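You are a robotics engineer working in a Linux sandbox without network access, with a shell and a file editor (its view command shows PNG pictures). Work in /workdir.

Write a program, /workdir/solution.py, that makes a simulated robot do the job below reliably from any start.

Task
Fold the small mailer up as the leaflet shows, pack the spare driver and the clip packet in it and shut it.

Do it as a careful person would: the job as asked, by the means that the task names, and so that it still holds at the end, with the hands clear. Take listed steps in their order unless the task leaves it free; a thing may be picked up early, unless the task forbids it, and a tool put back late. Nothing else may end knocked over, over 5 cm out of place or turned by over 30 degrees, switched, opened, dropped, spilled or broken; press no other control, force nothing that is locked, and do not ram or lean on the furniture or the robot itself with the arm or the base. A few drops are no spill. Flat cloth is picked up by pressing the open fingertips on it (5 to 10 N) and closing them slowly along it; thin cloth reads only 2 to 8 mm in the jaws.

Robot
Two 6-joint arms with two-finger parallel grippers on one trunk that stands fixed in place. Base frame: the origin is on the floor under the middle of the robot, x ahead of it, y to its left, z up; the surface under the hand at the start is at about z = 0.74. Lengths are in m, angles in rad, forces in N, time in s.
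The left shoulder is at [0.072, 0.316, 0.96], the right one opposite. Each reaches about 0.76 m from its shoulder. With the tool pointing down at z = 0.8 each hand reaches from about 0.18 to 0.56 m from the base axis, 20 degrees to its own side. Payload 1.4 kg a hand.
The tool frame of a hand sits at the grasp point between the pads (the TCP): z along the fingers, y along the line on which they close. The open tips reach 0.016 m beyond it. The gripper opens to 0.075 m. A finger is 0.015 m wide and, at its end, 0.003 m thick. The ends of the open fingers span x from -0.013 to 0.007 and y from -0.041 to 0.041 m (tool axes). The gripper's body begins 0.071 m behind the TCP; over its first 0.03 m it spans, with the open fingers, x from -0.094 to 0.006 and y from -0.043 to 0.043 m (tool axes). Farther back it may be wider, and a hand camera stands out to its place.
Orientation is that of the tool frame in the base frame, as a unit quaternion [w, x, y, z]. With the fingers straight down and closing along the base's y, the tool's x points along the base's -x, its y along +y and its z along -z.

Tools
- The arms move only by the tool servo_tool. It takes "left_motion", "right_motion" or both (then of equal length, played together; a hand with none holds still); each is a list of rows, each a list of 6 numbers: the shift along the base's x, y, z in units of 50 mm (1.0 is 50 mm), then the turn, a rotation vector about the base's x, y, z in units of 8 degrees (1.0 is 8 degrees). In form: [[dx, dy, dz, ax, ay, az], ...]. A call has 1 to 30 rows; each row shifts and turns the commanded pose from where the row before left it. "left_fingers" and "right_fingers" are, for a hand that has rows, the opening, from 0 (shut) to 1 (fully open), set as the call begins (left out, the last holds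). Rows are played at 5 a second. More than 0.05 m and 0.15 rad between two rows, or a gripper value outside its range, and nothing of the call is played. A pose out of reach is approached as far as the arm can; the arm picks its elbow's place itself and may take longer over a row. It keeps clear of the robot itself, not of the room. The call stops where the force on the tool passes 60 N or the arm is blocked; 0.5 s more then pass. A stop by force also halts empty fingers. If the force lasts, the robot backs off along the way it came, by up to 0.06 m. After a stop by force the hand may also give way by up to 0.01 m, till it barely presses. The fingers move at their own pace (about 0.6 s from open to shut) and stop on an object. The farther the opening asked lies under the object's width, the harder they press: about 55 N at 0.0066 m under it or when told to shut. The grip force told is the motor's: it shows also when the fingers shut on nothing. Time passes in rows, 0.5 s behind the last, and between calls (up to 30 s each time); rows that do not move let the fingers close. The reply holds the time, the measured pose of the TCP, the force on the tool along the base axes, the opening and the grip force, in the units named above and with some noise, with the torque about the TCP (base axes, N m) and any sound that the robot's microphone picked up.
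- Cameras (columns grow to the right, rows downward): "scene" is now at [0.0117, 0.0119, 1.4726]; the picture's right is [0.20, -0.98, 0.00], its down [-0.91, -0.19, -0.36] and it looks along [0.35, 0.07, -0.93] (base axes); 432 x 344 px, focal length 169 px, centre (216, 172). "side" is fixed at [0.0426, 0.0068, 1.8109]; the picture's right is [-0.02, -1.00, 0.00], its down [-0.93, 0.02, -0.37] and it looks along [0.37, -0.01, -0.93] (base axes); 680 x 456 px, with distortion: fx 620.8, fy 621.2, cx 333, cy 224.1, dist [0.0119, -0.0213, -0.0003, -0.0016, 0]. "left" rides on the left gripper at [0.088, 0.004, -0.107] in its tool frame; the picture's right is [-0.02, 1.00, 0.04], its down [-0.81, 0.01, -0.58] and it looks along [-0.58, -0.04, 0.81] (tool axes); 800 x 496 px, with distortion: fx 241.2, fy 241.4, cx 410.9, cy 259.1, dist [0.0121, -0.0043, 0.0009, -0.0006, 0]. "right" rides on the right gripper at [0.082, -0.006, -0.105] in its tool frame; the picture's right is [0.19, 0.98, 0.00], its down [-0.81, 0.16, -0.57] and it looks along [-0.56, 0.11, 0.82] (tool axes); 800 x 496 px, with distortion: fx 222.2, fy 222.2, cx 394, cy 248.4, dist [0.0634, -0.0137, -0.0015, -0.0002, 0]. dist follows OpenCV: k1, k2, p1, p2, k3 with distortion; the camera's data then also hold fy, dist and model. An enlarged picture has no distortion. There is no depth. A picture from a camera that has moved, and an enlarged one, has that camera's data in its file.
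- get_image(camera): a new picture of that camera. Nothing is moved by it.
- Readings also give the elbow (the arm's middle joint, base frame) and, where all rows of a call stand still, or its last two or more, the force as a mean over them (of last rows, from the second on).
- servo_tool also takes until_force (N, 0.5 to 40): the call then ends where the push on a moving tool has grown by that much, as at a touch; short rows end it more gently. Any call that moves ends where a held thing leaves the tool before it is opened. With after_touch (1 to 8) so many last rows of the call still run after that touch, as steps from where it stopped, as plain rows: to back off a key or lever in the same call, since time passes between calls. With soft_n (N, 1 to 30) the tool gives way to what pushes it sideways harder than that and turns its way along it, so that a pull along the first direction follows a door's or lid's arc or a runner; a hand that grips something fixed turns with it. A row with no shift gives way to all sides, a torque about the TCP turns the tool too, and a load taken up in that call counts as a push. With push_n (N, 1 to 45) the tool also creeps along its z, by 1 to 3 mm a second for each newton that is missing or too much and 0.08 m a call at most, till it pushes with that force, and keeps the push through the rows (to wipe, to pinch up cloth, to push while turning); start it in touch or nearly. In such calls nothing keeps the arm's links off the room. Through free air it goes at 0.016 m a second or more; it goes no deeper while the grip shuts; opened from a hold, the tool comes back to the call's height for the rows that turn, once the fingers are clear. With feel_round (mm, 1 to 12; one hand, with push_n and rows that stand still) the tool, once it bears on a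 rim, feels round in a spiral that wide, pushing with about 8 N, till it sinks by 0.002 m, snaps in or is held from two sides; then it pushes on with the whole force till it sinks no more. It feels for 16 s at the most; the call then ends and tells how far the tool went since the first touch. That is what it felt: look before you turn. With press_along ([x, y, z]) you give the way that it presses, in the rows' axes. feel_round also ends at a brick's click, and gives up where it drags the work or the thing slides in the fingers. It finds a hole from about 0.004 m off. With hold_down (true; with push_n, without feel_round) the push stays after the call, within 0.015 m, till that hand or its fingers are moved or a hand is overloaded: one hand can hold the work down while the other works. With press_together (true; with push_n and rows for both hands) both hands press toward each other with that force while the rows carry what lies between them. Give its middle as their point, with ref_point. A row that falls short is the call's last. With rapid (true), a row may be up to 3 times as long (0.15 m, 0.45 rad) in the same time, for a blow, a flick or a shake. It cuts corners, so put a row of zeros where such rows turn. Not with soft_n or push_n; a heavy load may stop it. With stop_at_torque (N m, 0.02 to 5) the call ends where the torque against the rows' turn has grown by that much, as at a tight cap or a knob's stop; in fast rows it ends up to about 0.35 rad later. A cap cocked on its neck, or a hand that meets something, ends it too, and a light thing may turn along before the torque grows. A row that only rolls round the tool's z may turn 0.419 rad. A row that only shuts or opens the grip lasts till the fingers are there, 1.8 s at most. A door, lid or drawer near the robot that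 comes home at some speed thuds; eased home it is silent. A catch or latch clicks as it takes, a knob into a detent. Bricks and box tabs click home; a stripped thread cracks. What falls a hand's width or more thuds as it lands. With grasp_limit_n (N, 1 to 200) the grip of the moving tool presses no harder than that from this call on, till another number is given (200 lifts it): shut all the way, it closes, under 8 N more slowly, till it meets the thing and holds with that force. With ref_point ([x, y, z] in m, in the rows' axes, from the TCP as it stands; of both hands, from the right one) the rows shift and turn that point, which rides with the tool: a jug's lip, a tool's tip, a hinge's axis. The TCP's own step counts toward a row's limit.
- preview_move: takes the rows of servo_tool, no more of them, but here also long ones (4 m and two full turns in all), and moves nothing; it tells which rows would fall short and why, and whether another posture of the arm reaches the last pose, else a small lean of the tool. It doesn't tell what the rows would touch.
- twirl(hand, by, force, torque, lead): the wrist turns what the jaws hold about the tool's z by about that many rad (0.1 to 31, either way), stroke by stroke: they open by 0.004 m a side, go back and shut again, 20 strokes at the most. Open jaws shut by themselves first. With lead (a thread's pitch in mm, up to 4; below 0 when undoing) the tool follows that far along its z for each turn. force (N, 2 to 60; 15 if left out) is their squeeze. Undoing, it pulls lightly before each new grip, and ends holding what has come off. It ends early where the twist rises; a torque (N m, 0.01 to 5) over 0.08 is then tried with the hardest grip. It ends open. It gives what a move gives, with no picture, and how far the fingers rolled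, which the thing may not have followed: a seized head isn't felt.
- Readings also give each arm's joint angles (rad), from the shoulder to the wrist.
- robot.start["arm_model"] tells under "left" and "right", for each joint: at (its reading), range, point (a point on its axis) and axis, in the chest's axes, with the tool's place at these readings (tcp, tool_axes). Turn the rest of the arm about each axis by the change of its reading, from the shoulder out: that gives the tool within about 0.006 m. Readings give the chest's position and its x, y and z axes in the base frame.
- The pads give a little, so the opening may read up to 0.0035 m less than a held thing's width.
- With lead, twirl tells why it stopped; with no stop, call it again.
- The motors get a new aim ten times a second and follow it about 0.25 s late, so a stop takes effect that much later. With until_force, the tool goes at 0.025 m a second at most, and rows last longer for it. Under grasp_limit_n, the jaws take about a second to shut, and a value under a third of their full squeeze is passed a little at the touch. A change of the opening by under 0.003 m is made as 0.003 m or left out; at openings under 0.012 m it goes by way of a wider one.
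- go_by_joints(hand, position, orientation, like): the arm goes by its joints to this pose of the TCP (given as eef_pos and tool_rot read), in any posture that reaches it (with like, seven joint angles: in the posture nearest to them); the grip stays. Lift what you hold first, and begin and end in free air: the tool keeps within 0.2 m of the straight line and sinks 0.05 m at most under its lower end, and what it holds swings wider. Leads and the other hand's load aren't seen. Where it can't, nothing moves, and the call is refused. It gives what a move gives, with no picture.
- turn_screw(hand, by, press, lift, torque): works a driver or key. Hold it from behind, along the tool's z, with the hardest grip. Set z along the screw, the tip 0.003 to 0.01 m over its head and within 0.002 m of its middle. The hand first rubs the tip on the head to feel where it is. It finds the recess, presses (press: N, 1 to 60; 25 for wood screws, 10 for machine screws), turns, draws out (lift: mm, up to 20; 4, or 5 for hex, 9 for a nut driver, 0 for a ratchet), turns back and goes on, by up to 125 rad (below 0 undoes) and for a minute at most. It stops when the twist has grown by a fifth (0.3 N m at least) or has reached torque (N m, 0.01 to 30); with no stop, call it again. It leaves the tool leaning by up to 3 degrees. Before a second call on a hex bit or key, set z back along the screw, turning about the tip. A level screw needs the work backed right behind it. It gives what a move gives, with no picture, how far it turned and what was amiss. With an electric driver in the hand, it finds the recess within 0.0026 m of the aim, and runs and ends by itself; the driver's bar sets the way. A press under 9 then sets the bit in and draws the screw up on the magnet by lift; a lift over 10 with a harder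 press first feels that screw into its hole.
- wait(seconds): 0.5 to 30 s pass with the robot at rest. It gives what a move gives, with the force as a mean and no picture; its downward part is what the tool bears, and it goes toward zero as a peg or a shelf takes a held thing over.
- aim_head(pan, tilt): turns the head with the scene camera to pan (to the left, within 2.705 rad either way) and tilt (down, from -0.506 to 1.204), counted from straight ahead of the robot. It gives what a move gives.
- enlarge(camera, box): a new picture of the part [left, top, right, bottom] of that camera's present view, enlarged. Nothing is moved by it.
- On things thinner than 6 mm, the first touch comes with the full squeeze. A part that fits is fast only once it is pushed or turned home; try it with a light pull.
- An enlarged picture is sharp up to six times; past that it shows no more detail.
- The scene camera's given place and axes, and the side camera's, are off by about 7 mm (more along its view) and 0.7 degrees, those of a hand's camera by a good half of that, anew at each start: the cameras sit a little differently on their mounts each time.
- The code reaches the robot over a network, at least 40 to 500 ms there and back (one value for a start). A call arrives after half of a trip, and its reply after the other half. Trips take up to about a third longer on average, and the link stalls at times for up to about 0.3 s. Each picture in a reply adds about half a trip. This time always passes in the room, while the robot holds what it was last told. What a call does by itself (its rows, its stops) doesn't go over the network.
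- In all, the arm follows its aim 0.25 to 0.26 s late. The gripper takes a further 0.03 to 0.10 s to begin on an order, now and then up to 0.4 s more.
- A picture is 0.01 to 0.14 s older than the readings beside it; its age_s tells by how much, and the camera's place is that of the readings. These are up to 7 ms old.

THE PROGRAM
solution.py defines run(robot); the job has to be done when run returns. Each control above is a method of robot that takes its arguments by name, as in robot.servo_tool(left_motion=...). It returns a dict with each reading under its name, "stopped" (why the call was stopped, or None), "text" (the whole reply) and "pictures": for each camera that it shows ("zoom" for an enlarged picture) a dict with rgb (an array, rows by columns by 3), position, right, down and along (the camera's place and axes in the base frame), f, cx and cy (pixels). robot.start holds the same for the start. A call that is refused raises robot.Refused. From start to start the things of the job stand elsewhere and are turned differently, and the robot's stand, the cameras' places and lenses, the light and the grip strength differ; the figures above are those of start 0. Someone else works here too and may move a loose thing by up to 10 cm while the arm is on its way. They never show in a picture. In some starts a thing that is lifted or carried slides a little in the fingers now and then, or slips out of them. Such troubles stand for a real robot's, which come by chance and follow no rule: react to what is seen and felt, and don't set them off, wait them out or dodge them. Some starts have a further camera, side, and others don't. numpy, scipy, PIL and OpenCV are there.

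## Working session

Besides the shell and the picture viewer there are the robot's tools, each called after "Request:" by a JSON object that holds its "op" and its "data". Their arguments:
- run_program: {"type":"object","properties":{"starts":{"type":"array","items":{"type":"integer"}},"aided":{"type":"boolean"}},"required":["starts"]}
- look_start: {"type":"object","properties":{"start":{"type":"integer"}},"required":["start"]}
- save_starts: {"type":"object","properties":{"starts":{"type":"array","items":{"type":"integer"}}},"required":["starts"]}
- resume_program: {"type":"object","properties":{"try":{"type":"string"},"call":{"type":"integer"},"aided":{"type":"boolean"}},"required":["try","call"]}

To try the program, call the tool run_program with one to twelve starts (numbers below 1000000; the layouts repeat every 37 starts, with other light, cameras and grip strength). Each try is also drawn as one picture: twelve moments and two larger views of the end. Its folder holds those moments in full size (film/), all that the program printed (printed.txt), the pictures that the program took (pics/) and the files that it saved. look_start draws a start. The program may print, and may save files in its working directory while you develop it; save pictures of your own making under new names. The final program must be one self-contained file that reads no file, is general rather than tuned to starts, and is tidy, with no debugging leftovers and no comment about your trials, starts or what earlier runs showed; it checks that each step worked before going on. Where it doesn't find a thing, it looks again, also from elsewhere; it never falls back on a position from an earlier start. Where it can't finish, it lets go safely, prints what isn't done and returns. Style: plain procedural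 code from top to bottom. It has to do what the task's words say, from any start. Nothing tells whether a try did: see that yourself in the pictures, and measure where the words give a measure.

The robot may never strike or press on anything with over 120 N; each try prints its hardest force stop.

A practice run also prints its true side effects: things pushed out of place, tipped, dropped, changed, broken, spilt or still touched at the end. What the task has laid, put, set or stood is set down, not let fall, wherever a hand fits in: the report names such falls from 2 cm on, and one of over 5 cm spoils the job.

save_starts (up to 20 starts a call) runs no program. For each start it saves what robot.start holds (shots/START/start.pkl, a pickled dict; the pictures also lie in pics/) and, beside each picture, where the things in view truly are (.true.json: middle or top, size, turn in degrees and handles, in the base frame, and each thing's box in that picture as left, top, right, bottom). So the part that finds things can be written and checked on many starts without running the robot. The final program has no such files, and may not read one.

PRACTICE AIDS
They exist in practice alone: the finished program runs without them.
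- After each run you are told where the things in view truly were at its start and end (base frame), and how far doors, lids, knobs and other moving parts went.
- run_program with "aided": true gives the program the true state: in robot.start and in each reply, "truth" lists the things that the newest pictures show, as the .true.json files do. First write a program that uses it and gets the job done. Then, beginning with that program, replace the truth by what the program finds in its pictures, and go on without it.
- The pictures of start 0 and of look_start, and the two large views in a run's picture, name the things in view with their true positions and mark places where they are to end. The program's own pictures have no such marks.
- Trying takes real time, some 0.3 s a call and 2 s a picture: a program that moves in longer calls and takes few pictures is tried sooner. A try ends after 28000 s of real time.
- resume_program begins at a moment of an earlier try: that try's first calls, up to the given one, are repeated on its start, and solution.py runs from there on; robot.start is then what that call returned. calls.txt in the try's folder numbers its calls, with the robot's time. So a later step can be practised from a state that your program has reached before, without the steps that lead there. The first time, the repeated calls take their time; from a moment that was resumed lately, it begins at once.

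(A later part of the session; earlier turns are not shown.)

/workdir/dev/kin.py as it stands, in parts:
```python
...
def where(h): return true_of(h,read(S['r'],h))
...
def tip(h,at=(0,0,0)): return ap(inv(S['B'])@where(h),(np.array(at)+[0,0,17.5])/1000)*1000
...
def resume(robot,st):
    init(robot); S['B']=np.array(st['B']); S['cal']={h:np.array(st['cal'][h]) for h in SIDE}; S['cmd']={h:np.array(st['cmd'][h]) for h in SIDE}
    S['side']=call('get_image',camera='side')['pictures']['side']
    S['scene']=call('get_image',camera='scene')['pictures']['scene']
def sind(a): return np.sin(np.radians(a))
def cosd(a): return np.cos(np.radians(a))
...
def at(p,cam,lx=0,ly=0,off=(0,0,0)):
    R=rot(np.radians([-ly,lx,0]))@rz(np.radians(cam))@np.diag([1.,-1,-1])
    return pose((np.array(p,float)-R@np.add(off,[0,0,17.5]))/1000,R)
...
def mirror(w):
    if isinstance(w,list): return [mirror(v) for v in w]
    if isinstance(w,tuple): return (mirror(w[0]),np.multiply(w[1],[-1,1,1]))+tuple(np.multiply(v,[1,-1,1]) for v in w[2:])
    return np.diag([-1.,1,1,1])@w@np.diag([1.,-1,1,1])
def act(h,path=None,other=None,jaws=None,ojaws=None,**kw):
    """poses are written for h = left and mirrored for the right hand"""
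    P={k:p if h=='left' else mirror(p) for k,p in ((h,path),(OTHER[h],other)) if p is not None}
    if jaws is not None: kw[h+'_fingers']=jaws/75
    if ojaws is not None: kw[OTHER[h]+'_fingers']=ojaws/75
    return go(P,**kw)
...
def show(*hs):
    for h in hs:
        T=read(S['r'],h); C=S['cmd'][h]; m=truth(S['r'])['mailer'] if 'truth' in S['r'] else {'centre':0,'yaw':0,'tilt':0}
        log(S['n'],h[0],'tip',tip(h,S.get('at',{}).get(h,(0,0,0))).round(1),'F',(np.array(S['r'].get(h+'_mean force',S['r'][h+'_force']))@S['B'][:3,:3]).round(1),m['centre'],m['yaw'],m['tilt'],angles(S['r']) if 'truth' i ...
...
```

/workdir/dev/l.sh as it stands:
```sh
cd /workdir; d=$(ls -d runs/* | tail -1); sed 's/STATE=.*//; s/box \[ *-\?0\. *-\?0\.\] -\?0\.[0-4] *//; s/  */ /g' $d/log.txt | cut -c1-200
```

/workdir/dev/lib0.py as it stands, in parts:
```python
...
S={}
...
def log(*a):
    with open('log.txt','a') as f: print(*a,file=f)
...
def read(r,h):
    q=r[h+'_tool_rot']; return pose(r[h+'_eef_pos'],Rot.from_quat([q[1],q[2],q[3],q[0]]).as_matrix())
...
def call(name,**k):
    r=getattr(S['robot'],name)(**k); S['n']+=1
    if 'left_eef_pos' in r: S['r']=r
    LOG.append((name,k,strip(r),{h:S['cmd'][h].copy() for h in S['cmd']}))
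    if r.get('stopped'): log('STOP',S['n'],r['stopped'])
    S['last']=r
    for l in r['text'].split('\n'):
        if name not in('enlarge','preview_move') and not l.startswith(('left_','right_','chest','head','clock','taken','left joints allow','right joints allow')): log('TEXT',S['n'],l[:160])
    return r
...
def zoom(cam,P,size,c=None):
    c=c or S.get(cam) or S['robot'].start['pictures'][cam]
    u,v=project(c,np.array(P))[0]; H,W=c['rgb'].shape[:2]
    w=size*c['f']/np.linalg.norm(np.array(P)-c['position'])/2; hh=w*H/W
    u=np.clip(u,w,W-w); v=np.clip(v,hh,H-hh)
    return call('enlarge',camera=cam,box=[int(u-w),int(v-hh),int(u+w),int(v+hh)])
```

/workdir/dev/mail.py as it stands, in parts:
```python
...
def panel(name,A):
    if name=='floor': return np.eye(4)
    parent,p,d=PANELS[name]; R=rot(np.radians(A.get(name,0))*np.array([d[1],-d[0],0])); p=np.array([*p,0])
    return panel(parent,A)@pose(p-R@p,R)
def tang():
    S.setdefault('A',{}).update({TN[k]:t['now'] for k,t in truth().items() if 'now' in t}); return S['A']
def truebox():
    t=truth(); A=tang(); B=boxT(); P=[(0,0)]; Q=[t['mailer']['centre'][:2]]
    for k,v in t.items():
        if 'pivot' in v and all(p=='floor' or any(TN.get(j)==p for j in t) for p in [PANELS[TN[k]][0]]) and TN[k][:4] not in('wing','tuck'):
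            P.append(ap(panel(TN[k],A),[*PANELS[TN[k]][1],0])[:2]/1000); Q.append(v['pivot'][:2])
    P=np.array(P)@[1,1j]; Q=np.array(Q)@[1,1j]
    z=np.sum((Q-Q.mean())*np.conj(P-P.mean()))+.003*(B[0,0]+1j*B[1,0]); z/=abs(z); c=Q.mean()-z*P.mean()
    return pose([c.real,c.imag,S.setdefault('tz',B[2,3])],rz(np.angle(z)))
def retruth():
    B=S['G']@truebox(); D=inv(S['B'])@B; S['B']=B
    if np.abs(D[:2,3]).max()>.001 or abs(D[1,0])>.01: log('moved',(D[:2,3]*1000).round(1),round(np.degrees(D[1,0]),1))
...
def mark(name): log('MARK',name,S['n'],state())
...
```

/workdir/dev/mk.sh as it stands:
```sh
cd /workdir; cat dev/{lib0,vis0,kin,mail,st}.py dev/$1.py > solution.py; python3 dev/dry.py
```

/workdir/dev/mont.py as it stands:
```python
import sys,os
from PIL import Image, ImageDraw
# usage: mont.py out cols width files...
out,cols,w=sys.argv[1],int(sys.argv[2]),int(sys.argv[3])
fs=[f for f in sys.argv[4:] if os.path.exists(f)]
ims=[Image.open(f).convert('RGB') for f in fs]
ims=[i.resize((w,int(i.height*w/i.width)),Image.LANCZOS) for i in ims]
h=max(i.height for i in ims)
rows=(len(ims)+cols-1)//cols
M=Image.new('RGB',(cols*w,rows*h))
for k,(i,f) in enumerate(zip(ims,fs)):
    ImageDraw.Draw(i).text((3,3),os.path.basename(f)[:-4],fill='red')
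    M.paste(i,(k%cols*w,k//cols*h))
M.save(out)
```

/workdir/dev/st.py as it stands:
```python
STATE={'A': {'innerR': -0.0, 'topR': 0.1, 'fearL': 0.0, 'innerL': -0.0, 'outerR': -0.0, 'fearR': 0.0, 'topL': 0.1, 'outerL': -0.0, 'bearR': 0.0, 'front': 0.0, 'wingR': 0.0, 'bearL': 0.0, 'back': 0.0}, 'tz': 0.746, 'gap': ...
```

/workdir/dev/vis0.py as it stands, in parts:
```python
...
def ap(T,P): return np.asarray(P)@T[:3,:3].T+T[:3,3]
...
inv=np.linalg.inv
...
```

View /workdir/start0/pics/000_side.png

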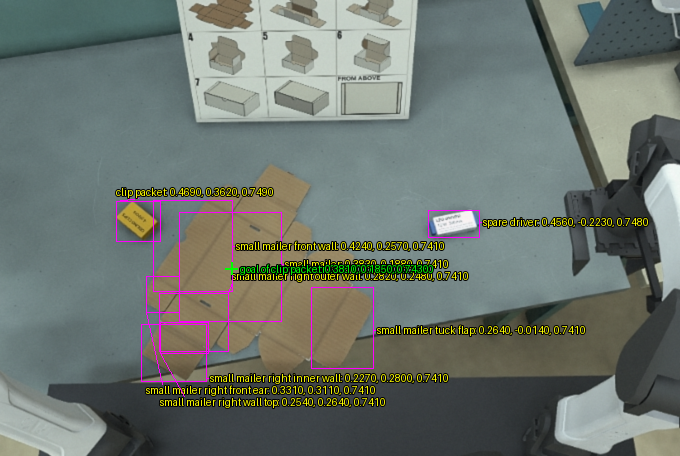

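```bash
cd /workdir
cat > dev/f2.py <<'E'
def run(robot):
    resume(robot,STATE)
    H=lambda z:at([30,0,z],285,18,0,(-6,0,0))
    for h,N,up,l0,l1,g in (('left',3,.5,15,15,0),('right',3.5,.7,15,0,24)):
        off=(0,g/2 if g else -3,0); S['at']={h:off if h=='left' else np.multiply(off,[1,-1,1])}
        f=lambda x,z,l=l0: at([x,-30,z],270,-l,0,off)
        act(h,f(-225,60),H(70),g,0)
        act(h,[f(-214,10)],[H(4),H(2)]+[(H(2),[-F/10,0,-F]) for F in (5,10,22)],step=.015)
        act(h,[f(-212,0),(f(-212,-1),[0,0,-3])],step=.01)
        act(h,(f(-208.7,-1.5),[N,0,-3]),step=.01); show(h)
        def arc(a,r=120): return (f(-88.3-r*cosd(a),r*sind(a)-1,np.interp(a,[0,60],[l0,l1])),[N*cosd(a)+up*sind(a),0,-N*sind(a)+up*cosd(a)])
        for a in (0,5,10,15,20,25,30,35,40,45,50,55,60):
            act(h,arc(a),step=.004); show(h)
        call('wait',seconds=3); show(h)
        act(h,[f(-145,115),f(-220,130)],step=.02); show(h); 
        call('wait',seconds=2); show(h)
        act(h,None,[H(2),H(70)]); retruth()
        act(h,f(-220,140),mirror(f(-220,140)))
    call('get_image',camera='scene');call('wait',seconds=.5); show()
    mark('f2')
E
bash dev/mk.sh f2
```

```text
calls 107
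```

Request:
{"op": "resume_program", "data": {"try": "021_start6", "call": 60, "aided": true}}

```text
start 6: the program ran to its end; ended at 178 s after 47 calls; force stops 0; side effects: none; picture: runs/028_start6/film.png
truly, at the start (base frame, m): small mailer middle [0.466, 0.007, 0.746], turned -107.0 degrees; spare driver middle [0.401, -0.362, 0.754], turned 126.0 degrees; small mailer inside top [0.47, 0.006, 0.748], turned -107.0 degrees; clip packet middle [0.589, 0.258, 0.753], turned -145.0 degrees; small mailer right front ear middle [0.359, -0.073, 0.746], turned to -0.0 degrees (shut 90.0, open 0.0); small mailer right inner wall middle [0.414, -0.167, 0.746], turned to -0.0 degrees (shut 90.0, open 0.0); small mailer right wall top middle [0.423, -0.137, 0.746], turned to -0.0 degrees (shut 90.0, open 0.0); small mailer right outer wall middle [0.432, -0.106, 0.746], turned to -0.0 degrees (shut 90.0, open 0.0); small mailer front wall middle [0.389, 0.03, 0.746], turned to 0.0 degrees (shut 90.0, open 0.0); small mailer right back ear middle [0.511, -0.119, 0.746], turned to 0.0 degrees (shut 90.0, open 0.0); small mailer back wall middle [0.543, -0.017, 0.746], turned to -0.0 degrees (shut 90.0, open 0.0); small mailer right lid wing middle [0.591, -0.133, 0.746], turned to 0.0 degrees (shut 90.0, open 0.0); small mailer left front ear middle [0.422, 0.132, 0.746], turned to -0.0 degrees (shut 90.0, open 0.0); small mailer left outer wall middle [0.5, 0.119, 0.746], turned to -0.0 degrees (shut 90.0, open 0.0); small mailer lid middle [0.619, -0.039, 0.746], turned to -0.0 degrees (shut 90.0, open 0.0); small mailer left back ear middle [0.573, 0.087, 0.746], turned to 0.0 degrees (shut 90.0, open 0.0)
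truly, at the end (base frame, m): small mailer middle [0.424, 0.0, 0.746], turned -92.0 degrees; spare driver middle [0.401, -0.362, 0.754], turned 126.0 degrees; small mailer inside top [0.428, 0.0, 0.748], turned -92.0 degrees; clip packet middle [0.589, 0.258, 0.753], turned -145.0 degrees; small mailer left inner wall middle [0.431, 0.182, 0.748], turned to -0.0 degrees (shut 90.0, open 0.0); small mailer right inner wall middle [0.417, -0.181, 0.746], turned to 0.1 degrees (shut 90.0, open 0.0); small mailer left wall top middle [0.43, 0.15, 0.747], turned to 0.0 degrees (shut 90.0, open 0.0); small mailer right wall top middle [0.418, -0.149, 0.746], turned to -0.1 degrees (shut 90.0, open 0.0); small mailer left outer wall middle [0.428, 0.118, 0.747], turned to 0.9 degrees (shut 90.0, open 0.0); small mailer right outer wall middle [0.419, -0.117, 0.746], turned to 0.0 degrees (shut 90.0, open 0.0); small mailer left front ear middle [0.349, 0.111, 0.746], turned to 0.0 degrees (shut 90.0, open 0.0); small mailer right front ear middle [0.341, -0.104, 0.746], turned to 0.0 degrees (shut 90.0, open 0.0); small mailer right back ear middle [0.499, -0.11, 0.746], turned to 0.0 degrees (shut 90.0, open 0.0); small mailer left back ear middle [0.507, 0.105, 0.746], turned to 0.0 degrees (shut 90.0, open 0.0); small mailer front wall middle [0.344, 0.004, 0.746], turned to 0.0 degrees (shut 90.0, open 0.0); small mailer right lid wing middle [0.58, -0.104, 0.746], turned to 0.0 degrees (shut 90.0, open 0.0)
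truly, parts that move: small mailer right front ear turns from 90 (shut) to 0 (open) degrees: -0 at the start, -0 to -0 on the way, 0 at the end; small mailer right inner wall turns from 90 (shut) to 0 (open) degrees: -0 at the start, -0 to 6.3 on the way, 0.1 at the end; small mailer right wall top turns from 90 (shut) to 0 (open) degrees: -0 at the start, -0.1 to 6.9 on the way, -0.1 at the end; small mailer right outer wall turns from 90 (shut) to 0 (open) degrees: -0 at the start, -0 to 7.6 on the way, 0 at the end; small mailer front wall turns from 90 (shut) to 0 (open) degrees: 0 at the start, 0 to 0 on the way, 0 at the end; small mailer right back ear turns from 90 (shut) to 0 (open) degrees: 0 at the start, 0 to 0 on the way, 0 at the end; small mailer back wall turns from 90 (shut) to 0 (open) degrees: -0 at the start, -0 to -0 on the way, 0 at the end; small mailer right lid wing turns from 90 (shut) to 0 (open) degrees: 0 at the start, 0 to 0 on the way, 0 at the end
```

```bash
cd /workdir && bash dev/l.sh
```

```text
65 l [-205.7 -28.3 -1.4] F[-3.4 -1. 4.5] g0.0 
66 l [-205.5 -28.6 -1. ] F[-2.6 1.1 0.6] g0.0 
67 l [-195.7 -31.8 9.4] F[-0.6 -0.8 -0.9] g0.0 outerL=0.9
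68 l [-194.4 -32. 19.3] F[-0.2 -0. -0.8] g0.0 
69 l [-193.1 -31.5 29.1] F[-0.6 0.2 -0.3] g0.0 
70 l [-188.5 -31.7 38.6] F[-0.4 -2.6 0.2] g0.0 
71 l [-185.2 -31.6 46.9] F[-0.1 0.8 -0.1] g0.0 
72 l [-181.5 -31.3 56.5] F[ 0. -0.3 -1.4] g0.0 
73 l [-175.9 -30.9 64.9] F[ 0.1 0.2 -0.4] g0.0 
74 l [-170.8 -31. 72. ] F[-0.1 3.7 -1.6] g0.0 
75 l [-164.1 -29.6 80.2] F[-0.2 -2.4 0.3] g0.0 
76 l [-157.1 -30.8 84.4] F[-0.4 -0. -0.6] g0.0 
77 l [-150.2 -30. 90.6] F[-0.2 -0.4 -1.3] g0.0 
78 l [-143. -30.3 96.3] F[ 0.4 -5.5 -0.1] g0.0 
79 l [-142.8 -30. 96.5] F[-0.1 -0.2 -0.5] g0.0 
80 l [-219.1 -29.4 127.5] F[-0.2 2.9 -0.3] g0.0 
81 l [-219.3 -29.1 127.3] F[-0.1 0.9 -0.1] g0.0 
87 r [205.7 -30. -1.5] F[2.4 2.3 0.9] g24.1 
88 r [205.5 -30.1 -0.7] F[ 3. -0.5 -0.1] g24.4 
89 r [205.1 -30.3 8.2] F[ 3.9 -0. -1. ] g24.4 innerR=1.4 topR=1.7 outerR=2.8
90 r [204.1 -30.2 17.9] F[ 3.3 -1. 0.7] g24.4 innerR=4.1 topR=4.5 outerR=5.0
91 r [201.3 -30.2 27.8] F[ 3.7 0.3 -1.7] g24.4 innerR=6.3 topR=6.9 outerR=7.6
92 r [185. -27.6 39.3] F[ 0.6 -1.4 -0.8] g24.1 innerR=0.2 topR=-0.1 outerR=0.0
93 r [180. -27.8 49.2] F[-0.6 -0. -0.9] g24.1 
94 r [175.4 -27.6 57.2] F[ 0.8 -1.9 -0.4] g24.1 
95 r [169.5 -27.9 64.3] F[ 0.5 -1.6 -0.5] g24.1 
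96 r [164.8 -26.6 73.6] F[ 0.6 -0.2 -0.5] g24.1 
97 r [158. -26.7 81.3] F[-0.4 -0.9 -0.1] g24.1 
98 r [151.5 -26.5 88.6] F[-1.2 3.5 -0.1] g24.1 
99 r [143.9 -26.8 93.6] F[ 0.6 -1.2 0.3] g24.1 
100 r [136.1 -26.3 98.5] F[-1.8 3.4 0.8] g24.1 
101 r [136.2 -26.4 98.3] F[0.2 0.3 0.3] g24.1 
102 r [219.3 -29.2 129. ] F[-0.7 1.5 0.5] g24.1 
103 r [219.2 -29.2 128.9] F[-0.3 1. -0.1] g24.1 
107 
MARK f2 107 
```

```bash
cd /workdir
cat > dev/f3.py <<'E'
def run(robot):
    resume(robot,STATE)
    H=lambda z:at([60,0,z],285,25,0,(-6,0,0))
    for h,N,G in (('left',2,10),('right',4,30)):
        off=(6,0,0); S['at']={h:off}
        f=lambda x,z,l=0: at([x,0,z],0,-l,0,off)
        act(h,[at([-260,0,150],290),f(-225,60)],H(70),30,0)
        act(h,[f(-214,10)],[H(4),H(2)]+[(H(2),[-F/10,0,-F]) for F in (5,10,22)],step=.015)
        act(h,[f(-213,0),(f(-213,-1),[0,0,-2])],step=.01); show(h)
        act(h,(f(-208.7,-1.5),[N+2,0,-2]),step=.01); show(h)
        act(h,(f(-208.7,-1.5),[N,0,-2]),jaws=0,grasp_limit_n=G,rest=3); show(h)
        call('get_image',camera=h); S[h]=S['last']['pictures'][h]; zoom(h,ap(where(h),[0,0,.016]),.06)
        def arc(a,r=120,up=.7): return (f(-88.3-r*cosd(a),r*sind(a)-1),[N*cosd(a)+up*sind(a),0,-N*sind(a)+up*cosd(a)])
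        for a in (0,10,20,30,40):
            act(h,arc(a),step=.005); show(h)
        act(h,[f(-200,90),f(-220,130)],jaws=40,step=.02); show(h); 
        act(h,None,[H(2),H(70)]); retruth()
        act(h,at([-260,0,150],290),mirror(at([-260,0,150],290)))
    mark('f3')
E
bash dev/mk.sh f3
```

```text
calls 91
```

Request:
{"op": "resume_program", "data": {"try": "021_start6", "call": 60, "aided": true}}

```text
start 6: the program ran to its end; ended at 156 s after 31 calls; force stops 0; side effects: none; picture: runs/029_start6/film.png
truly, at the start (base frame, m): small mailer middle [0.466, 0.007, 0.746], turned -107.0 degrees; spare driver middle [0.401, -0.362, 0.754], turned 126.0 degrees; small mailer inside top [0.47, 0.006, 0.748], turned -107.0 degrees; clip packet middle [0.589, 0.258, 0.753], turned -145.0 degrees; small mailer right front ear middle [0.359, -0.073, 0.746], turned to -0.0 degrees (shut 90.0, open 0.0); small mailer right inner wall middle [0.414, -0.167, 0.746], turned to -0.0 degrees (shut 90.0, open 0.0); small mailer right wall top middle [0.423, -0.137, 0.746], turned to -0.0 degrees (shut 90.0, open 0.0); small mailer right outer wall middle [0.432, -0.106, 0.746], turned to -0.0 degrees (shut 90.0, open 0.0); small mailer front wall middle [0.389, 0.03, 0.746], turned to 0.0 degrees (shut 90.0, open 0.0); small mailer right back ear middle [0.511, -0.119, 0.746], turned to 0.0 degrees (shut 90.0, open 0.0); small mailer back wall middle [0.543, -0.017, 0.746], turned to -0.0 degrees (shut 90.0, open 0.0); small mailer right lid wing middle [0.591, -0.133, 0.746], turned to 0.0 degrees (shut 90.0, open 0.0); small mailer left front ear middle [0.422, 0.132, 0.746], turned to -0.0 degrees (shut 90.0, open 0.0); small mailer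 left outer wall middle [0.5, 0.119, 0.746], turned to -0.0 degrees (shut 90.0, open 0.0); small mailer lid middle [0.619, -0.039, 0.746], turned to -0.0 degrees (shut 90.0, open 0.0); small mailer left back ear middle [0.573, 0.087, 0.746], turned to 0.0 degrees (shut 90.0, open 0.0)
truly, at the end (base frame, m): small mailer middle [0.423, -0.001, 0.746], turned -92.0 degrees; spare driver middle [0.401, -0.362, 0.754], turned 126.0 degrees; small mailer inside top [0.427, -0.001, 0.748], turned -92.0 degrees; clip packet middle [0.589, 0.258, 0.753], turned -145.0 degrees; small mailer left inner wall middle [0.429, 0.18, 0.746], turned to -0.0 degrees (shut 90.0, open 0.0); small mailer left wall top middle [0.428, 0.149, 0.746], turned to -0.0 degrees (shut 90.0, open 0.0); small mailer left outer wall middle [0.427, 0.116, 0.746], turned to 0.0 degrees (shut 90.0, open 0.0); small mailer right inner wall middle [0.418, -0.182, 0.746], turned to -0.0 degrees (shut 90.0, open 0.0); small mailer left front ear middle [0.348, 0.109, 0.746], turned to 0.0 degrees (shut 90.0, open 0.0); small mailer left back ear middle [0.506, 0.104, 0.746], turned to 0.0 degrees (shut 90.0, open 0.0); small mailer right wall top middle [0.419, -0.151, 0.746], turned to 0.1 degrees (shut 90.0, open 0.0); small mailer right outer wall middle [0.42, -0.118, 0.746], turned to 0.0 degrees (shut 90.0, open 0.0); small mailer right back ear middle [0.499, -0.111, 0.746], turned to 0.0 degrees (shut 90.0, open 0.0); small mailer right front ear middle [0.341, -0.106, 0.746], turned to 0.0 degrees (shut 90.0, open 0.0); small mailer left lid wing middle [0.586, 0.092, 0.746], turned to 0.0 degrees (shut 90.0, open 0.0); small mailer right lid wing middle [0.58, -0.104, 0.746], turned to 0.0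 degrees (shut 90.0, open 0.0)
truly, parts that move: small mailer right front ear turns from 90 (shut) to 0 (open) degrees: -0 at the start, -0 to -0 on the way, 0 at the end; small mailer right inner wall turns from 90 (shut) to 0 (open) degrees: -0 at the start, -0 to -0 on the way, -0 at the end; small mailer right wall top turns from 90 (shut) to 0 (open) degrees: -0 at the start, -0 to 0.1 on the way, 0.1 at the end; small mailer right outer wall turns from 90 (shut) to 0 (open) degrees: -0 at the start, -0 to -0 on the way, 0 at the end; small mailer front wall turns from 90 (shut) to 0 (open) degrees: 0 at the start, 0 to 0 on the way, 0 at the end; small mailer right back ear turns from 90 (shut) to 0 (open) degrees: 0 at the start, 0 to 0 on the way, 0 at the end; small mailer back wall turns from 90 (shut) to 0 (open) degrees: -0 at the start, -0 to -0 on the way, -0 at the end; small mailer right lid wing turns from 90 (shut) to 0 (open) degrees: 0 at the start, 0 to 0 on the way, 0 at the end
```

```bash
cd /workdir && bash dev/l.sh; d=$(ls -d runs/* | tail -1); python3 dev/mont.py v/a.png 2 600 $d/pics/*zoom*.png
```

```text
64 l [-215. -2.5 -2.4] F[-0.3 1.4 1.9] g30.3 
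65 l [-207.2 -3.2 -2.3] F[-5. -3.7 2.1] g30.3 
STOP 66 stopped in row 4 (left hand): the held thing left the tool; the commanded pose is now the measured one
TEXT 66 stopped in row 4 (left hand): the held thing left the tool; the commanded pose is now the measured one
66 l [-212.3 0.2 -2.1] F[-2.2 0.2 1.6] g0.0 box [ 0. -1.] 0.4 
STOP 69 stopped in row 1 (left hand): the held thing left the tool; the commanded pose is now the measured one
TEXT 69 stopped in row 1 (left hand): the held thing left the tool; the commanded pose is now the measured one
69 l [-210.5 0.3 -2. ] F[-0.6 -0.4 1. ] g0.0 box [ 1. -1.] 0.5 
70 l [-209.7 -2.1 14.6] F[-0.2 0.2 -1.8] g0.0 box [ 1. -1.] 0.5 
71 l [-205.5 -2.3 33.9] F[-1. -0. -1.1] g0.0 box [ 1. -1.] 0.5 
72 l [-196.9 -2.7 52.8] F[-0.3 2.8 -2.1] g0.0 box [ 1. -1.] 0.5 
73 l [-185.2 -3.8 68.6] F[ 0.1 2.5 -1.7] g0.0 box [ 1. -1.] 0.5 
74 l [-233. -1.5 122.7] F[ 0.4 -0.4 -1.3] g40.0 box [ 1. -0.] 0.5 
79 r [178.5 36.9 58.6] F[ 1.7 -2.8 1. ] g30.0 
80 r [145. 38. 63.8] F[-0. 0.1 0.4] g30.0 
81 r [151.3 37.3 61. ] F[-0.6 1.1 -0.7] g0.0 
84 r [150.5 43.4 66.3] F[ 2. -3.2 -0.5] g0.0 
85 r [149.9 41.9 83.9] F[ 0. -1.2 -0.8] g0.0 
86 r [145.6 40.7 103.1] F[-0.3 -1.5 -1. ] g0.0 
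87 r [138.1 40.1 121.8] F[ 1. -1.6 -0.9] g0.0 
88 r [128.2 38.4 136.6] F[-0.1 -0.2 0.1] g0.0 
89 r [183.8 41.5 189.6] F[-0.2 -1.8 -1.3] g40.0 
MARK f3 91 
```

View /workdir/v/a.png

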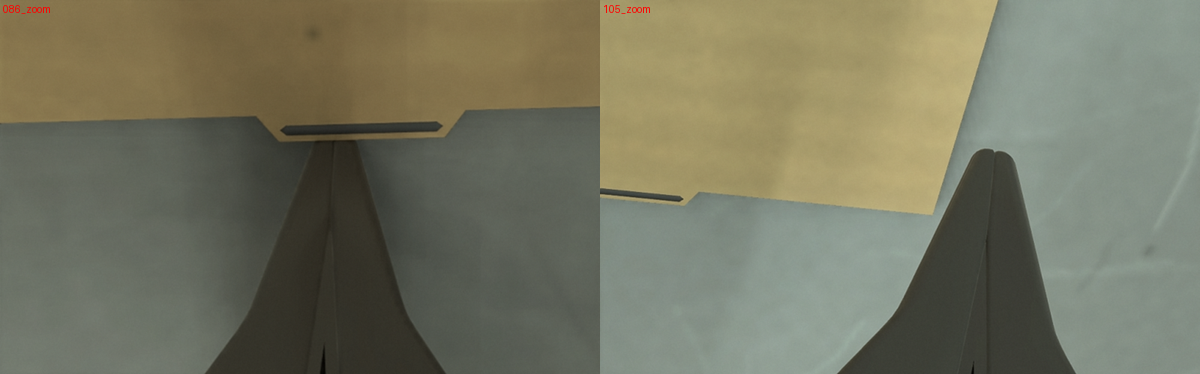

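```bash
cd /workdir
python3 - <<'E'
s=open('/workdir/dev/lib0.py').read()
s=s.replace("    if r.get('stopped'): log('STOP',S['n'],r['stopped'])\n","    if r.get('stopped'): S['cmd']={h:read(r,h) for h in S['cmd']}\n")
open('/workdir/dev/lib0.py','w').write(s)
E
cat > dev/f4.py <<'E'
def run(robot):
    resume(robot,STATE)
    H=lambda z:at([20,0,z],270,0,-8)
    for h,V in (('left',[('end',5,15,18),('end',5,30,18),('side',4,3,18),('side',4,15,18),('side',3,25,18),('side',4.5,15,55)]),('right',[('side',4,15,18),('end',6,15,18),('end',5.5,20,55)])):
        act(h,at([-220,-60,80],270),H(70),24,60)
        act(h,None,[H(4),H(2)]+[(H(2),[0,0,-F]) for F in (5,10,20,30)],step=.015)
        n=h[0].upper()
        for kind,N,l,top in V:
            off=(0,12 if kind=='end' else -12,0); S['at']={h:off if h=='left' else np.multiply(off,[1,-1,1])}
            if kind=='end':
                f=lambda a,d=0,z=0: at([-88.3-(120.4+d)*cosd(a),-30,(120.4+d)*sind(a)-1+z],270,-l,0,off); F=lambda a:np.array([cosd(a),0,-sind(a)])*N
            else:
                f=lambda a,d=0,z=0: at([-88.3-110*cosd(a),-46.1-d,110*sind(a)-1+z],177,0,-l,off); F=lambda a:np.array([0,N,0])
            act(h,[f(0,8,60),f(0,8,10)])
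            act(h,[f(0,5),(f(0,5),[0,0,-3]),(f(0),F(0)+[0,0,-3])],step=.01,rest=1); show(h)
            out=[]
            for a in np.linspace(0,top,1+round(top/9))[1:]:
                act(h,[(f(b),F(b)+.7*np.array([sind(b),0,cosd(b)])) for b in (a-9,a-4.5,a)],step=.005)
                A=tang(); p=ap(inv(panel('inner'+n,A)),ap(inv(S['G']@truebox())@S['B'],tip(h,S['at'][h])/1000)*1000); out.append((round(p[2],1),A['outer'+n],A['inner'+n]))
                if p[2]>4 and 'DRY' not in globals(): break
            else:
                if top<30: act(h,[(f(b),F(b)) for b in (12,6,0)]+[f(0,8)],step=.01); a=0
                else: call('wait',seconds=3)
            log(kind,N,l,*['%.1f/%.0f/%.0f'%o for o in out])
            act(h,[f(a,8,5),f(a,8,60)],step=.02); show(h); retruth()
        act(h,None,[H(2),H(70)])
        act(h,at([-220,0,150],270),mirror(at([-220,0,150],270)))
    mark('f4')
E
bash dev/mk.sh f4
```

```text
calls 131
```

Request:
{"op": "resume_program", "data": {"try": "021_start6", "call": 60, "aided": true}}

```text
start 6: the program ran to its end; ended at 210 s after 49 calls; force stops 0; side effects: none; picture: runs/030_start6/film.png
truly, at the start (base frame, m): small mailer middle [0.466, 0.007, 0.746], turned -107.0 degrees; spare driver middle [0.401, -0.362, 0.754], turned 126.0 degrees; small mailer inside top [0.47, 0.006, 0.748], turned -107.0 degrees; clip packet middle [0.589, 0.258, 0.753], turned -145.0 degrees; small mailer right front ear middle [0.359, -0.073, 0.746], turned to -0.0 degrees (shut 90.0, open 0.0); small mailer right inner wall middle [0.414, -0.167, 0.746], turned to -0.0 degrees (shut 90.0, open 0.0); small mailer right wall top middle [0.423, -0.137, 0.746], turned to -0.0 degrees (shut 90.0, open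 0.0); small mailer right outer wall middle [0.432, -0.106, 0.746], turned to -0.0 degrees (shut 90.0, open 0.0); small mailer front wall middle [0.389, 0.03, 0.746], turned to 0.0 degrees (shut 90.0, open 0.0); small mailer right back ear middle [0.511, -0.119, 0.746], turned to 0.0 degrees (shut 90.0, open 0.0); small mailer back wall middle [0.543, -0.017, 0.746], turned to -0.0 degrees (shut 90.0, open 0.0); small mailer right lid wing middle [0.591, -0.133, 0.746], turned to 0.0 degrees (shut 90.0, open 0.0); small mailer left front ear middle [0.422, 0.132, 0.746], turned to -0.0 degrees (shut 90.0, open 0.0); small mailer left outer wall middle [0.5, 0.119, 0.746], turned to -0.0 degrees (shut 90.0, open 0.0); small mailer lid middle [0.619, -0.039, 0.746], turned to -0.0 degrees (shut 90.0, open 0.0); small mailer left back ear middle [0.573, 0.087, 0.746], turned to 0.0 degrees (shut 90.0, open 0.0)
truly, at the end (base frame, m): small mailer middle [0.425, 0.0, 0.746], turned -93.0 degrees; spare driver middle [0.401, -0.362, 0.754], turned 126.0 degrees; small mailer inside top [0.429, -0.001, 0.748], turned -93.0 degrees; clip packet middle [0.589, 0.258, 0.753], turned -145.0 degrees; small mailer left inner wall middle [0.436, 0.181, 0.746], turned to 0.0 degrees (shut 90.0, open 0.0); small mailer right inner wall middle [0.415, -0.181, 0.748], turned to -0.0 degrees (shut 90.0, open 0.0); small mailer left wall top middle [0.434, 0.149, 0.746], turned to 0.0 degrees (shut 90.0, open 0.0); small mailer right wall top middle [0.416, -0.15, 0.747], turned to -0.2 degrees (shut 90.0, open 0.0); small mailer left outer wall middle [0.432, 0.117, 0.746], turned to 0.0 degrees (shut 90.0, open 0.0); small mailer right outer wall middle [0.418, -0.118, 0.747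], turned to 0.9 degrees (shut 90.0, open 0.0); small mailer left back ear middle [0.511, 0.102, 0.746], turned to 0.0 degrees (shut 90.0, open 0.0); small mailer left front ear middle [0.353, 0.112, 0.746], turned to 0.0 degrees (shut 90.0, open 0.0); small mailer right back ear middle [0.498, -0.112, 0.746], turned to 0.0 degrees (shut 90.0, open 0.0); small mailer right front ear middle [0.34, -0.103, 0.746], turned to 0.0 degrees (shut 90.0, open 0.0); small mailer left lid wing middle [0.591, 0.088, 0.746], turned to 0.0 degrees (shut 90.0, open 0.0); small mailer right lid wing middle [0.579, -0.108, 0.746], turned to 0.0 degrees (shut 90.0, open 0.0)
truly, parts that move: small mailer right front ear turns from 90 (shut) to 0 (open) degrees: -0 at the start, -0 to -0 on the way, 0 at the end; small mailer right inner wall turns from 90 (shut) to 0 (open) degrees: -0 at the start, -0.2 to 10.2 on the way, -0 at the end; small mailer right wall top turns from 90 (shut) to 0 (open) degrees: -0 at the start, -0.3 to 10.9 on the way, -0.2 at the end; small mailer right outer wall turns from 90 (shut) to 0 (open) degrees: -0 at the start, -0 to 7.9 on the way, 0.9 at the end; small mailer front wall turns from 90 (shut) to 0 (open) degrees: 0 at the start, 0 to 0 on the way, 0 at the end; small mailer right back ear turns from 90 (shut) to 0 (open) degrees: 0 at the start, 0 to 0 on the way, 0 at the end; small mailer back wall turns from 90 (shut) to 0 (open) degrees: -0 at the start, -0 to -0 on the way, 0 at the end; small mailer right lid wing turns from 90 (shut) to 0 (open) degrees: 0 at the start, 0 to 0 on the way, 0 at the end
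```

```bash
cd /workdir && bash dev/l.sh
```

```text
65 l [-205.7 -29.7 -1.7] F[-4.4 -0.9 0.2] g24.8 
end 5 15 -0.2/4/4 34.7/0/0
68 l [-210.2 -32.5 95.4] F[-0.6 -0.5 -1.6] g24.4 
70 l [-205.8 -30.5 -0.2] F[-3.6 0.8 2.1] g24.4 
end 5 30 20.8/0/0
72 l [-214.4 -32.6 76.9] F[-0. 0.6 -2. ] g24.4 
74 l [-197.5 -43.5 -1.3] F[ 0.5 -2.7 3.5] g24.4 
side 4 3 25.2/0/0
76 l [-199.1 -54.8 74.2] F[ 0.1 0.4 -1.2] g24.4 
78 l [-191.1 -19.7 7.3] F[-1.2 0. 0.4] g24.4 
side 4 15 31.1/0/0
80 l [-199.3 -54.5 74.9] F[ 0.1 -0.2 -1.9] g24.4 
82 l [-194. -32.8 3.8] F[-0.2 -0. 0.8] g24.4 
side 3 25 30.0/0/0
84 l [-199.9 -54.5 74.9] F[ 0.6 -0.3 -0.9] g24.4 
86 l [-197.4 -43.7 -1.5] F[ 0.1 -4.2 1.1] g24.8 
side 4.5 15 33.3/0/0
88 l [-200.5 -54. 74.9] F[-0.3 0.4 -0.5] g24.4 box [0. 1.] -1.1 
moved [0.5 1.2] -1.1
94 r [188.9 -26.9 5. ] F[ 0.5 -1.1 0.1] g24.1 
side 4 15 28.8/0/-0
96 r [198.3 -55.5 75.6] F[ 0.5 1.4 -1.5] g24.1 
98 r [204.7 -29.4 -1.5] F[ 6.7 -1.6 0.7] g24.4 
end 6 15 0.0/4/5 36.7/1/-0
101 r [208.3 -32.4 96.9] F[-0.5 -0. -1.7] g24.1 
103 r [205. -29.7 -1. ] F[ 5.1 -2.5 0.4] g24.4 
end 5.5 20 -0.3/4/5 0.6/8/10 52.7/1/-0
107 r [200. -30.2 115.7] F[-1.4 3.7 -0.3] g24.1 
MARK f4 109 
```

```bash
cd /workdir
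cat > dev/f5.py <<'E'
def run(robot):
    resume(robot,STATE)
    h='left'
    for p,d,cam,g,N,D,top in (((-80,-75),(-1,0),270,52,5,14,40),((-142,-28),(-1,0),270,66.7,6,16,50),((-45,-47),(0,-1),180,62.4,10,28,24)):
        s=1 if cam==270 else -1; d=np.array(d)
        f=lambda l,z,e=0,F=0: (at([*p,z],cam,*(d*l),(0,-s*(g+e)/2,0)),[0,0,-F],(0,-s*(g/2 if l<2 else g/4),0)); S['at']={h:(0,s*g/2,0)}
        act(h,[f(3,70,6),f(3,10,6)],jaws=g+6)
        act(h,[f(3,1,6),f(3,1,6,4)],step=.005); show(h)
        act(h,[f(3,1,6,D)],step=.01); show(h)
        act(h,[f(3,1,0,D)],jaws=0,grasp_limit_n=N,rest=4); show(h)
        for a in range(4,top+1,8):
            act(h,[f(3-a,1,0,D)],step=.005); show(h)
        act(h,[f(3-a,1,0,D)],jaws=g+6,grasp_limit_n=200,rest=2)
        act(h,[f(3-a,1),f(0,80)],step=.02); show(h); retruth()
    h='right'; H=lambda z:at([60,0,z],285,25,0,(-6,0,0))
    off=(6,35,0); S['at']={h:(6,-35,0)}
    f=lambda x,z,ly=0,yaw=4,lx=2: at([x,-35,z],yaw,lx,ly,off)
    act(h,[at([-260,0,150],290),f(-225,60)],H(90),70,0)
    act(h,[f(-214,10)],[H(4),H(2)]+[(H(2),[-F/10,0,-F]) for F in (5,10,22)],step=.015)
    act(h,[f(-213,0),(f(-213,-1),[0,0,-3])],step=.005); show(h)
    act(h,(f(-208.7,-1.5),[4,0,-2],(0,15,0)),step=.005); show(h)
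    for z in (0,4,8,12): act(h,(f(-208.7,z-1.5,z*.82),[2.5,0,0],off),step=.005); show(h)
    act(h,(f(-212,10.5,10,-3),[2.5,0,0]),step=.005); show(h)
    off=(6,-35,0); S['at']={h:(6,35,0)}
    for a in range(10,61,10):
        act(h,(at([-88.3-120*cosd(a),35,120*sind(a)],-6,-min(a,20),5,(6,-35,-12)),[3*cosd(a)+.7*sind(a),0,.7*cosd(a)-3*sind(a)],off),step=.008); show(h)
    call('wait',seconds=3); show(h)
    act(h,at([-240,0,110],-10)); show(h)
    mark('f5')
E
bash dev/mk.sh f5
```

```text
calls 110
```

Request:
{"op": "resume_program", "data": {"try": "021_start6", "call": 60, "aided": true}}

```text
start 6: the program ran to its end; ended at 189 s after 50 calls; force stops 0; side effects: spares is still touched; picture: runs/031_start6/film.png
truly, at the start (base frame, m): small mailer middle [0.466, 0.007, 0.746], turned -107.0 degrees; spare driver middle [0.401, -0.362, 0.754], turned 126.0 degrees; small mailer inside top [0.47, 0.006, 0.748], turned -107.0 degrees; clip packet middle [0.589, 0.258, 0.753], turned -145.0 degrees; small mailer right front ear middle [0.359, -0.073, 0.746], turned to -0.0 degrees (shut 90.0, open 0.0); small mailer right inner wall middle [0.414, -0.167, 0.746], turned to -0.0 degrees (shut 90.0, open 0.0); small mailer right wall top middle [0.423, -0.137, 0.746], turned to -0.0 degrees (shut 90.0, open 0.0); small mailer right outer wall middle [0.432, -0.106, 0.746], turned to -0.0 degrees (shut 90.0, open 0.0); small mailer front wall middle [0.389, 0.03, 0.746], turned to 0.0 degrees (shut 90.0, open 0.0); small mailer right back ear middle [0.511, -0.119, 0.746], turned to 0.0 degrees (shut 90.0, open 0.0); small mailer back wall middle [0.543, -0.017, 0.746], turned to -0.0 degrees (shut 90.0, open 0.0); small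 mailer right lid wing middle [0.591, -0.133, 0.746], turned to 0.0 degrees (shut 90.0, open 0.0); small mailer left front ear middle [0.422, 0.132, 0.746], turned to -0.0 degrees (shut 90.0, open 0.0); small mailer left outer wall middle [0.5, 0.119, 0.746], turned to -0.0 degrees (shut 90.0, open 0.0); small mailer lid middle [0.619, -0.039, 0.746], turned to -0.0 degrees (shut 90.0, open 0.0); small mailer left back ear middle [0.573, 0.087, 0.746], turned to 0.0 degrees (shut 90.0, open 0.0)
truly, at the end (base frame, m): small mailer middle [0.421, 0.012, 0.746], turned -92.0 degrees; spare driver middle [0.401, -0.362, 0.754], turned 126.0 degrees; small mailer inside top [0.425, 0.012, 0.748], turned -92.0 degrees; clip packet middle [0.589, 0.258, 0.753], turned -145.0 degrees; small mailer left outer wall middle [0.424, 0.13, 0.746], turned to 0.0 degrees (shut 90.0, open 0.0); small mailer left wall top middle [0.425, 0.162, 0.746], turned to 0.6 degrees (shut 90.0, open 0.0); small mailer left front ear middle [0.345, 0.122, 0.749], turned to 2.7 degrees (shut 90.0, open 0.0); small mailer left back ear middle [0.503, 0.117, 0.746], turned to 0.0 degrees (shut 90.0, open 0.0); small mailer front wall middle [0.341, 0.015, 0.748], turned to 3.3 degrees (shut 90.0, open 0.0); small mailer back wall middle [0.501, 0.01, 0.746], turned to 0.0 degrees (shut 90.0, open 0.0); small mailer left inner wall middle [0.426, 0.193, 0.746], turned to -0.3 degrees (shut 90.0, open 0.0); small mailer right inner wall middle [0.415, -0.163, 0.776], turned to 0.4 degrees (shut 90.0, open 0.0); small mailer right wall top middle [0.416, -0.136, 0.76], turned to 17.5 degrees (shut 90.0, open 0.0); small mailer left lid wing middle [0.583, 0.106, 0.746], turned to 0.0 degrees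 (shut 90.0, open 0.0); small mailer right outer wall middle [0.417, -0.105, 0.752], turned to 12.0 degrees (shut 90.0, open 0.0); small mailer lid middle [0.58, 0.007, 0.746], turned to -0.0 degrees (shut 90.0, open 0.0)
truly, parts that move: small mailer right front ear turns from 90 (shut) to 0 (open) degrees: -0 at the start, -0 to -0 on the way, 0 at the end; small mailer right inner wall turns from 90 (shut) to 0 (open) degrees: -0 at the start, -0 to 14.6 on the way, 0.4 at the end; small mailer right wall top turns from 90 (shut) to 0 (open) degrees: -0 at the start, -0 to 41.6 on the way, 17.5 at the end; small mailer right outer wall turns from 90 (shut) to 0 (open) degrees: -0 at the start, -0 to 33.5 on the way, 12 at the end; small mailer front wall turns from 90 (shut) to 0 (open) degrees: 0 at the start, 0 to 19.9 on the way, 3.3 at the end; small mailer right back ear turns from 90 (shut) to 0 (open) degrees: 0 at the start, 0 to 0 on the way, 0 at the end; small mailer back wall turns from 90 (shut) to 0 (open) degrees: -0 at the start, -0 to -0 on the way, 0 at the end; small mailer right lid wing turns from 90 (shut) to 0 (open) degrees: 0 at the start, 0 to 0 on the way, 0 at the end
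```

```bash
cd /workdir && bash dev/l.sh
```

```text
63 l [-137. -74. -2.7] F[1. 0.5 5.2] g57.7 
64 l [-137.1 -74.1 -3.3] F[-0.7 -2.2 15.1] g57.7 
65 l [-135.6 -74. -3.3] F[-0.9 -1.2 14.5] g50.3 box [-2. -0.] -0.3 
66 l [-135.2 -74.2 -0.1] F[-2.9 -2.4 15.4] g50.3 box [-2. -0.] -0.3 fearL=4.2
67 l [-134.2 -74.1 7.6] F[-1.5 -2.5 14.6] g50.0 box [-2. -0.] -0.3 fearL=13.1
68 l [-129.7 -72.2 12.1] F[ 2.1 0.4 13.9] g32.2 box [-2. -0.] -0.5 fearL=3.0
69 l [-122.6 -71.5 12.7] F[-1. -1.5 10.1] g10.7 box [-5. -1.] -1.2 
70 l [-117.8 -70.9 14. ] F[-0.7 -2.4 10.2] g0.0 box [-5. -1.] -1.4 fearL=0.0
72 l [-132.1 -75. 78.7] F[ 2.3 3.3 -1.3] g57.7 box [-1. -2.] 0.1 fearL=2.6
moved [-0.7 -1.6] 0.1
74 l [-213.8 -26.3 -2.5] F[ 1.3 -0.1 5.7] g72.5 
75 l [-214.9 -26.1 -2.9] F[ 1.4 2. 17.2] g72.5 
76 l [-214.1 -26.5 -3.2] F[-0. 0.7 17.6] g70.3 box [-1. -0.] -0.0 
77 l [-207.5 -26.3 -0.3] F[-0. 1.1 17.1] g53.6 box [-3. 0.] -0.0 
78 l [-200.9 -25.3 6.2] F[ 2.5 2.5 15.6] g29.6 box [-7. 1.] -0.0 
79 l [-195.2 -24.3 9.8] F[ 3.7 -0.1 12.5] g6.7 box [-13. 1.] -0.3 
80 l [-193.1 -24.1 13. ] F[ 1.5 -1.2 11.3] g0.0 box [-16. 0.] -0.7 
81 l [-190.1 -24.4 17.1] F[ 1.6 -0.1 11.6] g0.0 box [-16. 0.] -0.7 
82 l [-186.2 -25.1 20.8] F[-0.8 -3.2 12.5] g0.0 box [-16. 0.] -0.7 
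84 l [-209.5 -28.8 78.2] F[0.3 4.9 0.2] g72.5 box [-11. -0.] 0.3 
moved [-11.1 -0.1] 0.3
86 l [ -44.8 -112.9 -2.8] F[-1.2 -0.4 3.9] g68.4 
87 l [ -46.8 -116.7 -5.5] F[-0.4 0.8 28.6] g68.4 
88 l [ -47.8 -115.2 -7. ] F[-0.2 -1.4 28.8] g60.7 box [ 0. -2.] 0.2 
89 l [ -48.2 -115.4 -3.1] F[-0.7 -1.8 28.4] g60.7 box [ 0. -2.] 0.2 front=3.5
90 l [ -45.8 -112.4 6.2] F[ 0.4 -4.3 28.9] g60.3 box [-0. -2.] 0.2 front=11.3
91 l [ -44.6 -109.3 15.4] F[-0. -3.9 29.3] g59.9 box [-0. -2.] 0.2 front=19.9
93 l [ -45.6 -109.2 77.9] F[ 1.1 2.3 -0.1] g68.8 box [-0. -2.] 0.1 front=3.3
moved [-0.1 -2.1] 0.1
96 r [215. -37.8 -2.6] F[ 0.1 -2.2 2.3] g69.9 
97 r [206.9 -37.7 -1.9] F[ 4.4 -1.4 1.2] g69.9 
98 r [207.4 -37.3 -1.7] F[ 2.5 -1.1 1.2] g69.9 
99 r [207.5 -37.5 2.7] F[ 3.3 1.2 -1.8] g69.9 outerR=1.5
100 r [207.4 -37.8 7.1] F[ 2.4 -5. 1.3] g69.9 innerR=1.2 topR=1.5 outerR=3.0
101 r [203. -34.8 12. ] F[ 0.1 -2.1 0.8] g69.9 outerR=0.2
102 r [210.1 -34.7 11.1] F[ 2. -2.1 -0.3] g69.9 topR=0.4
103 r [205.8 35.3 5.9] F[ 3.6 2.7 -0.5] g69.9 topR=1.2 outerR=2.7
104 r [202. 34.2 24. ] F[ 3.1 -2.5 0.6] g69.9 innerR=7.0 topR=7.5 outerR=5.8
105 r [194.3 34.3 42.3] F[ 4.5 -0.5 0.2] g69.9 innerR=12.0 topR=12.8 outerR=10.3
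106 r [180.6 34.1 58.7] F[3.7 0.8 1.1] g69.9 innerR=14.6 topR=27.6 outerR=12.2
107 r [162.9 33.5 72.3] F[ 1.8 1.2 -0.9] g69.9 topR=41.6 outerR=16.3
108 r [146.4 28.7 80.5] F[-0. 0.9 -0.1] g69.9 innerR=10.3 topR=40.3 outerR=31.1
109 r [146.3 28.8 80.6] F[ 1.2 0.4 -0.6] g69.9 innerR=9.0 topR=37.3 outerR=33.5
110 r [226.3 33.6 107.3] F[-0.5 1.6 -1.7] g69.9 innerR=0.4 topR=17.5 outerR=12.0
MARK f5 110 
```

```bash
cd /workdir
ls runs/031_start6/film; python3 dev/mont.py v/a.png 2 680 runs/031_start6/film/0[56]*.png
```

```text
00_103s.png
01_104s.png
02_110s.png
03_117s.png
04_124s.png
05_131s.png
06_149s.png
07_157s.png
08_168s.png
09_177s.png
10_187s.png
11_189s.png
```

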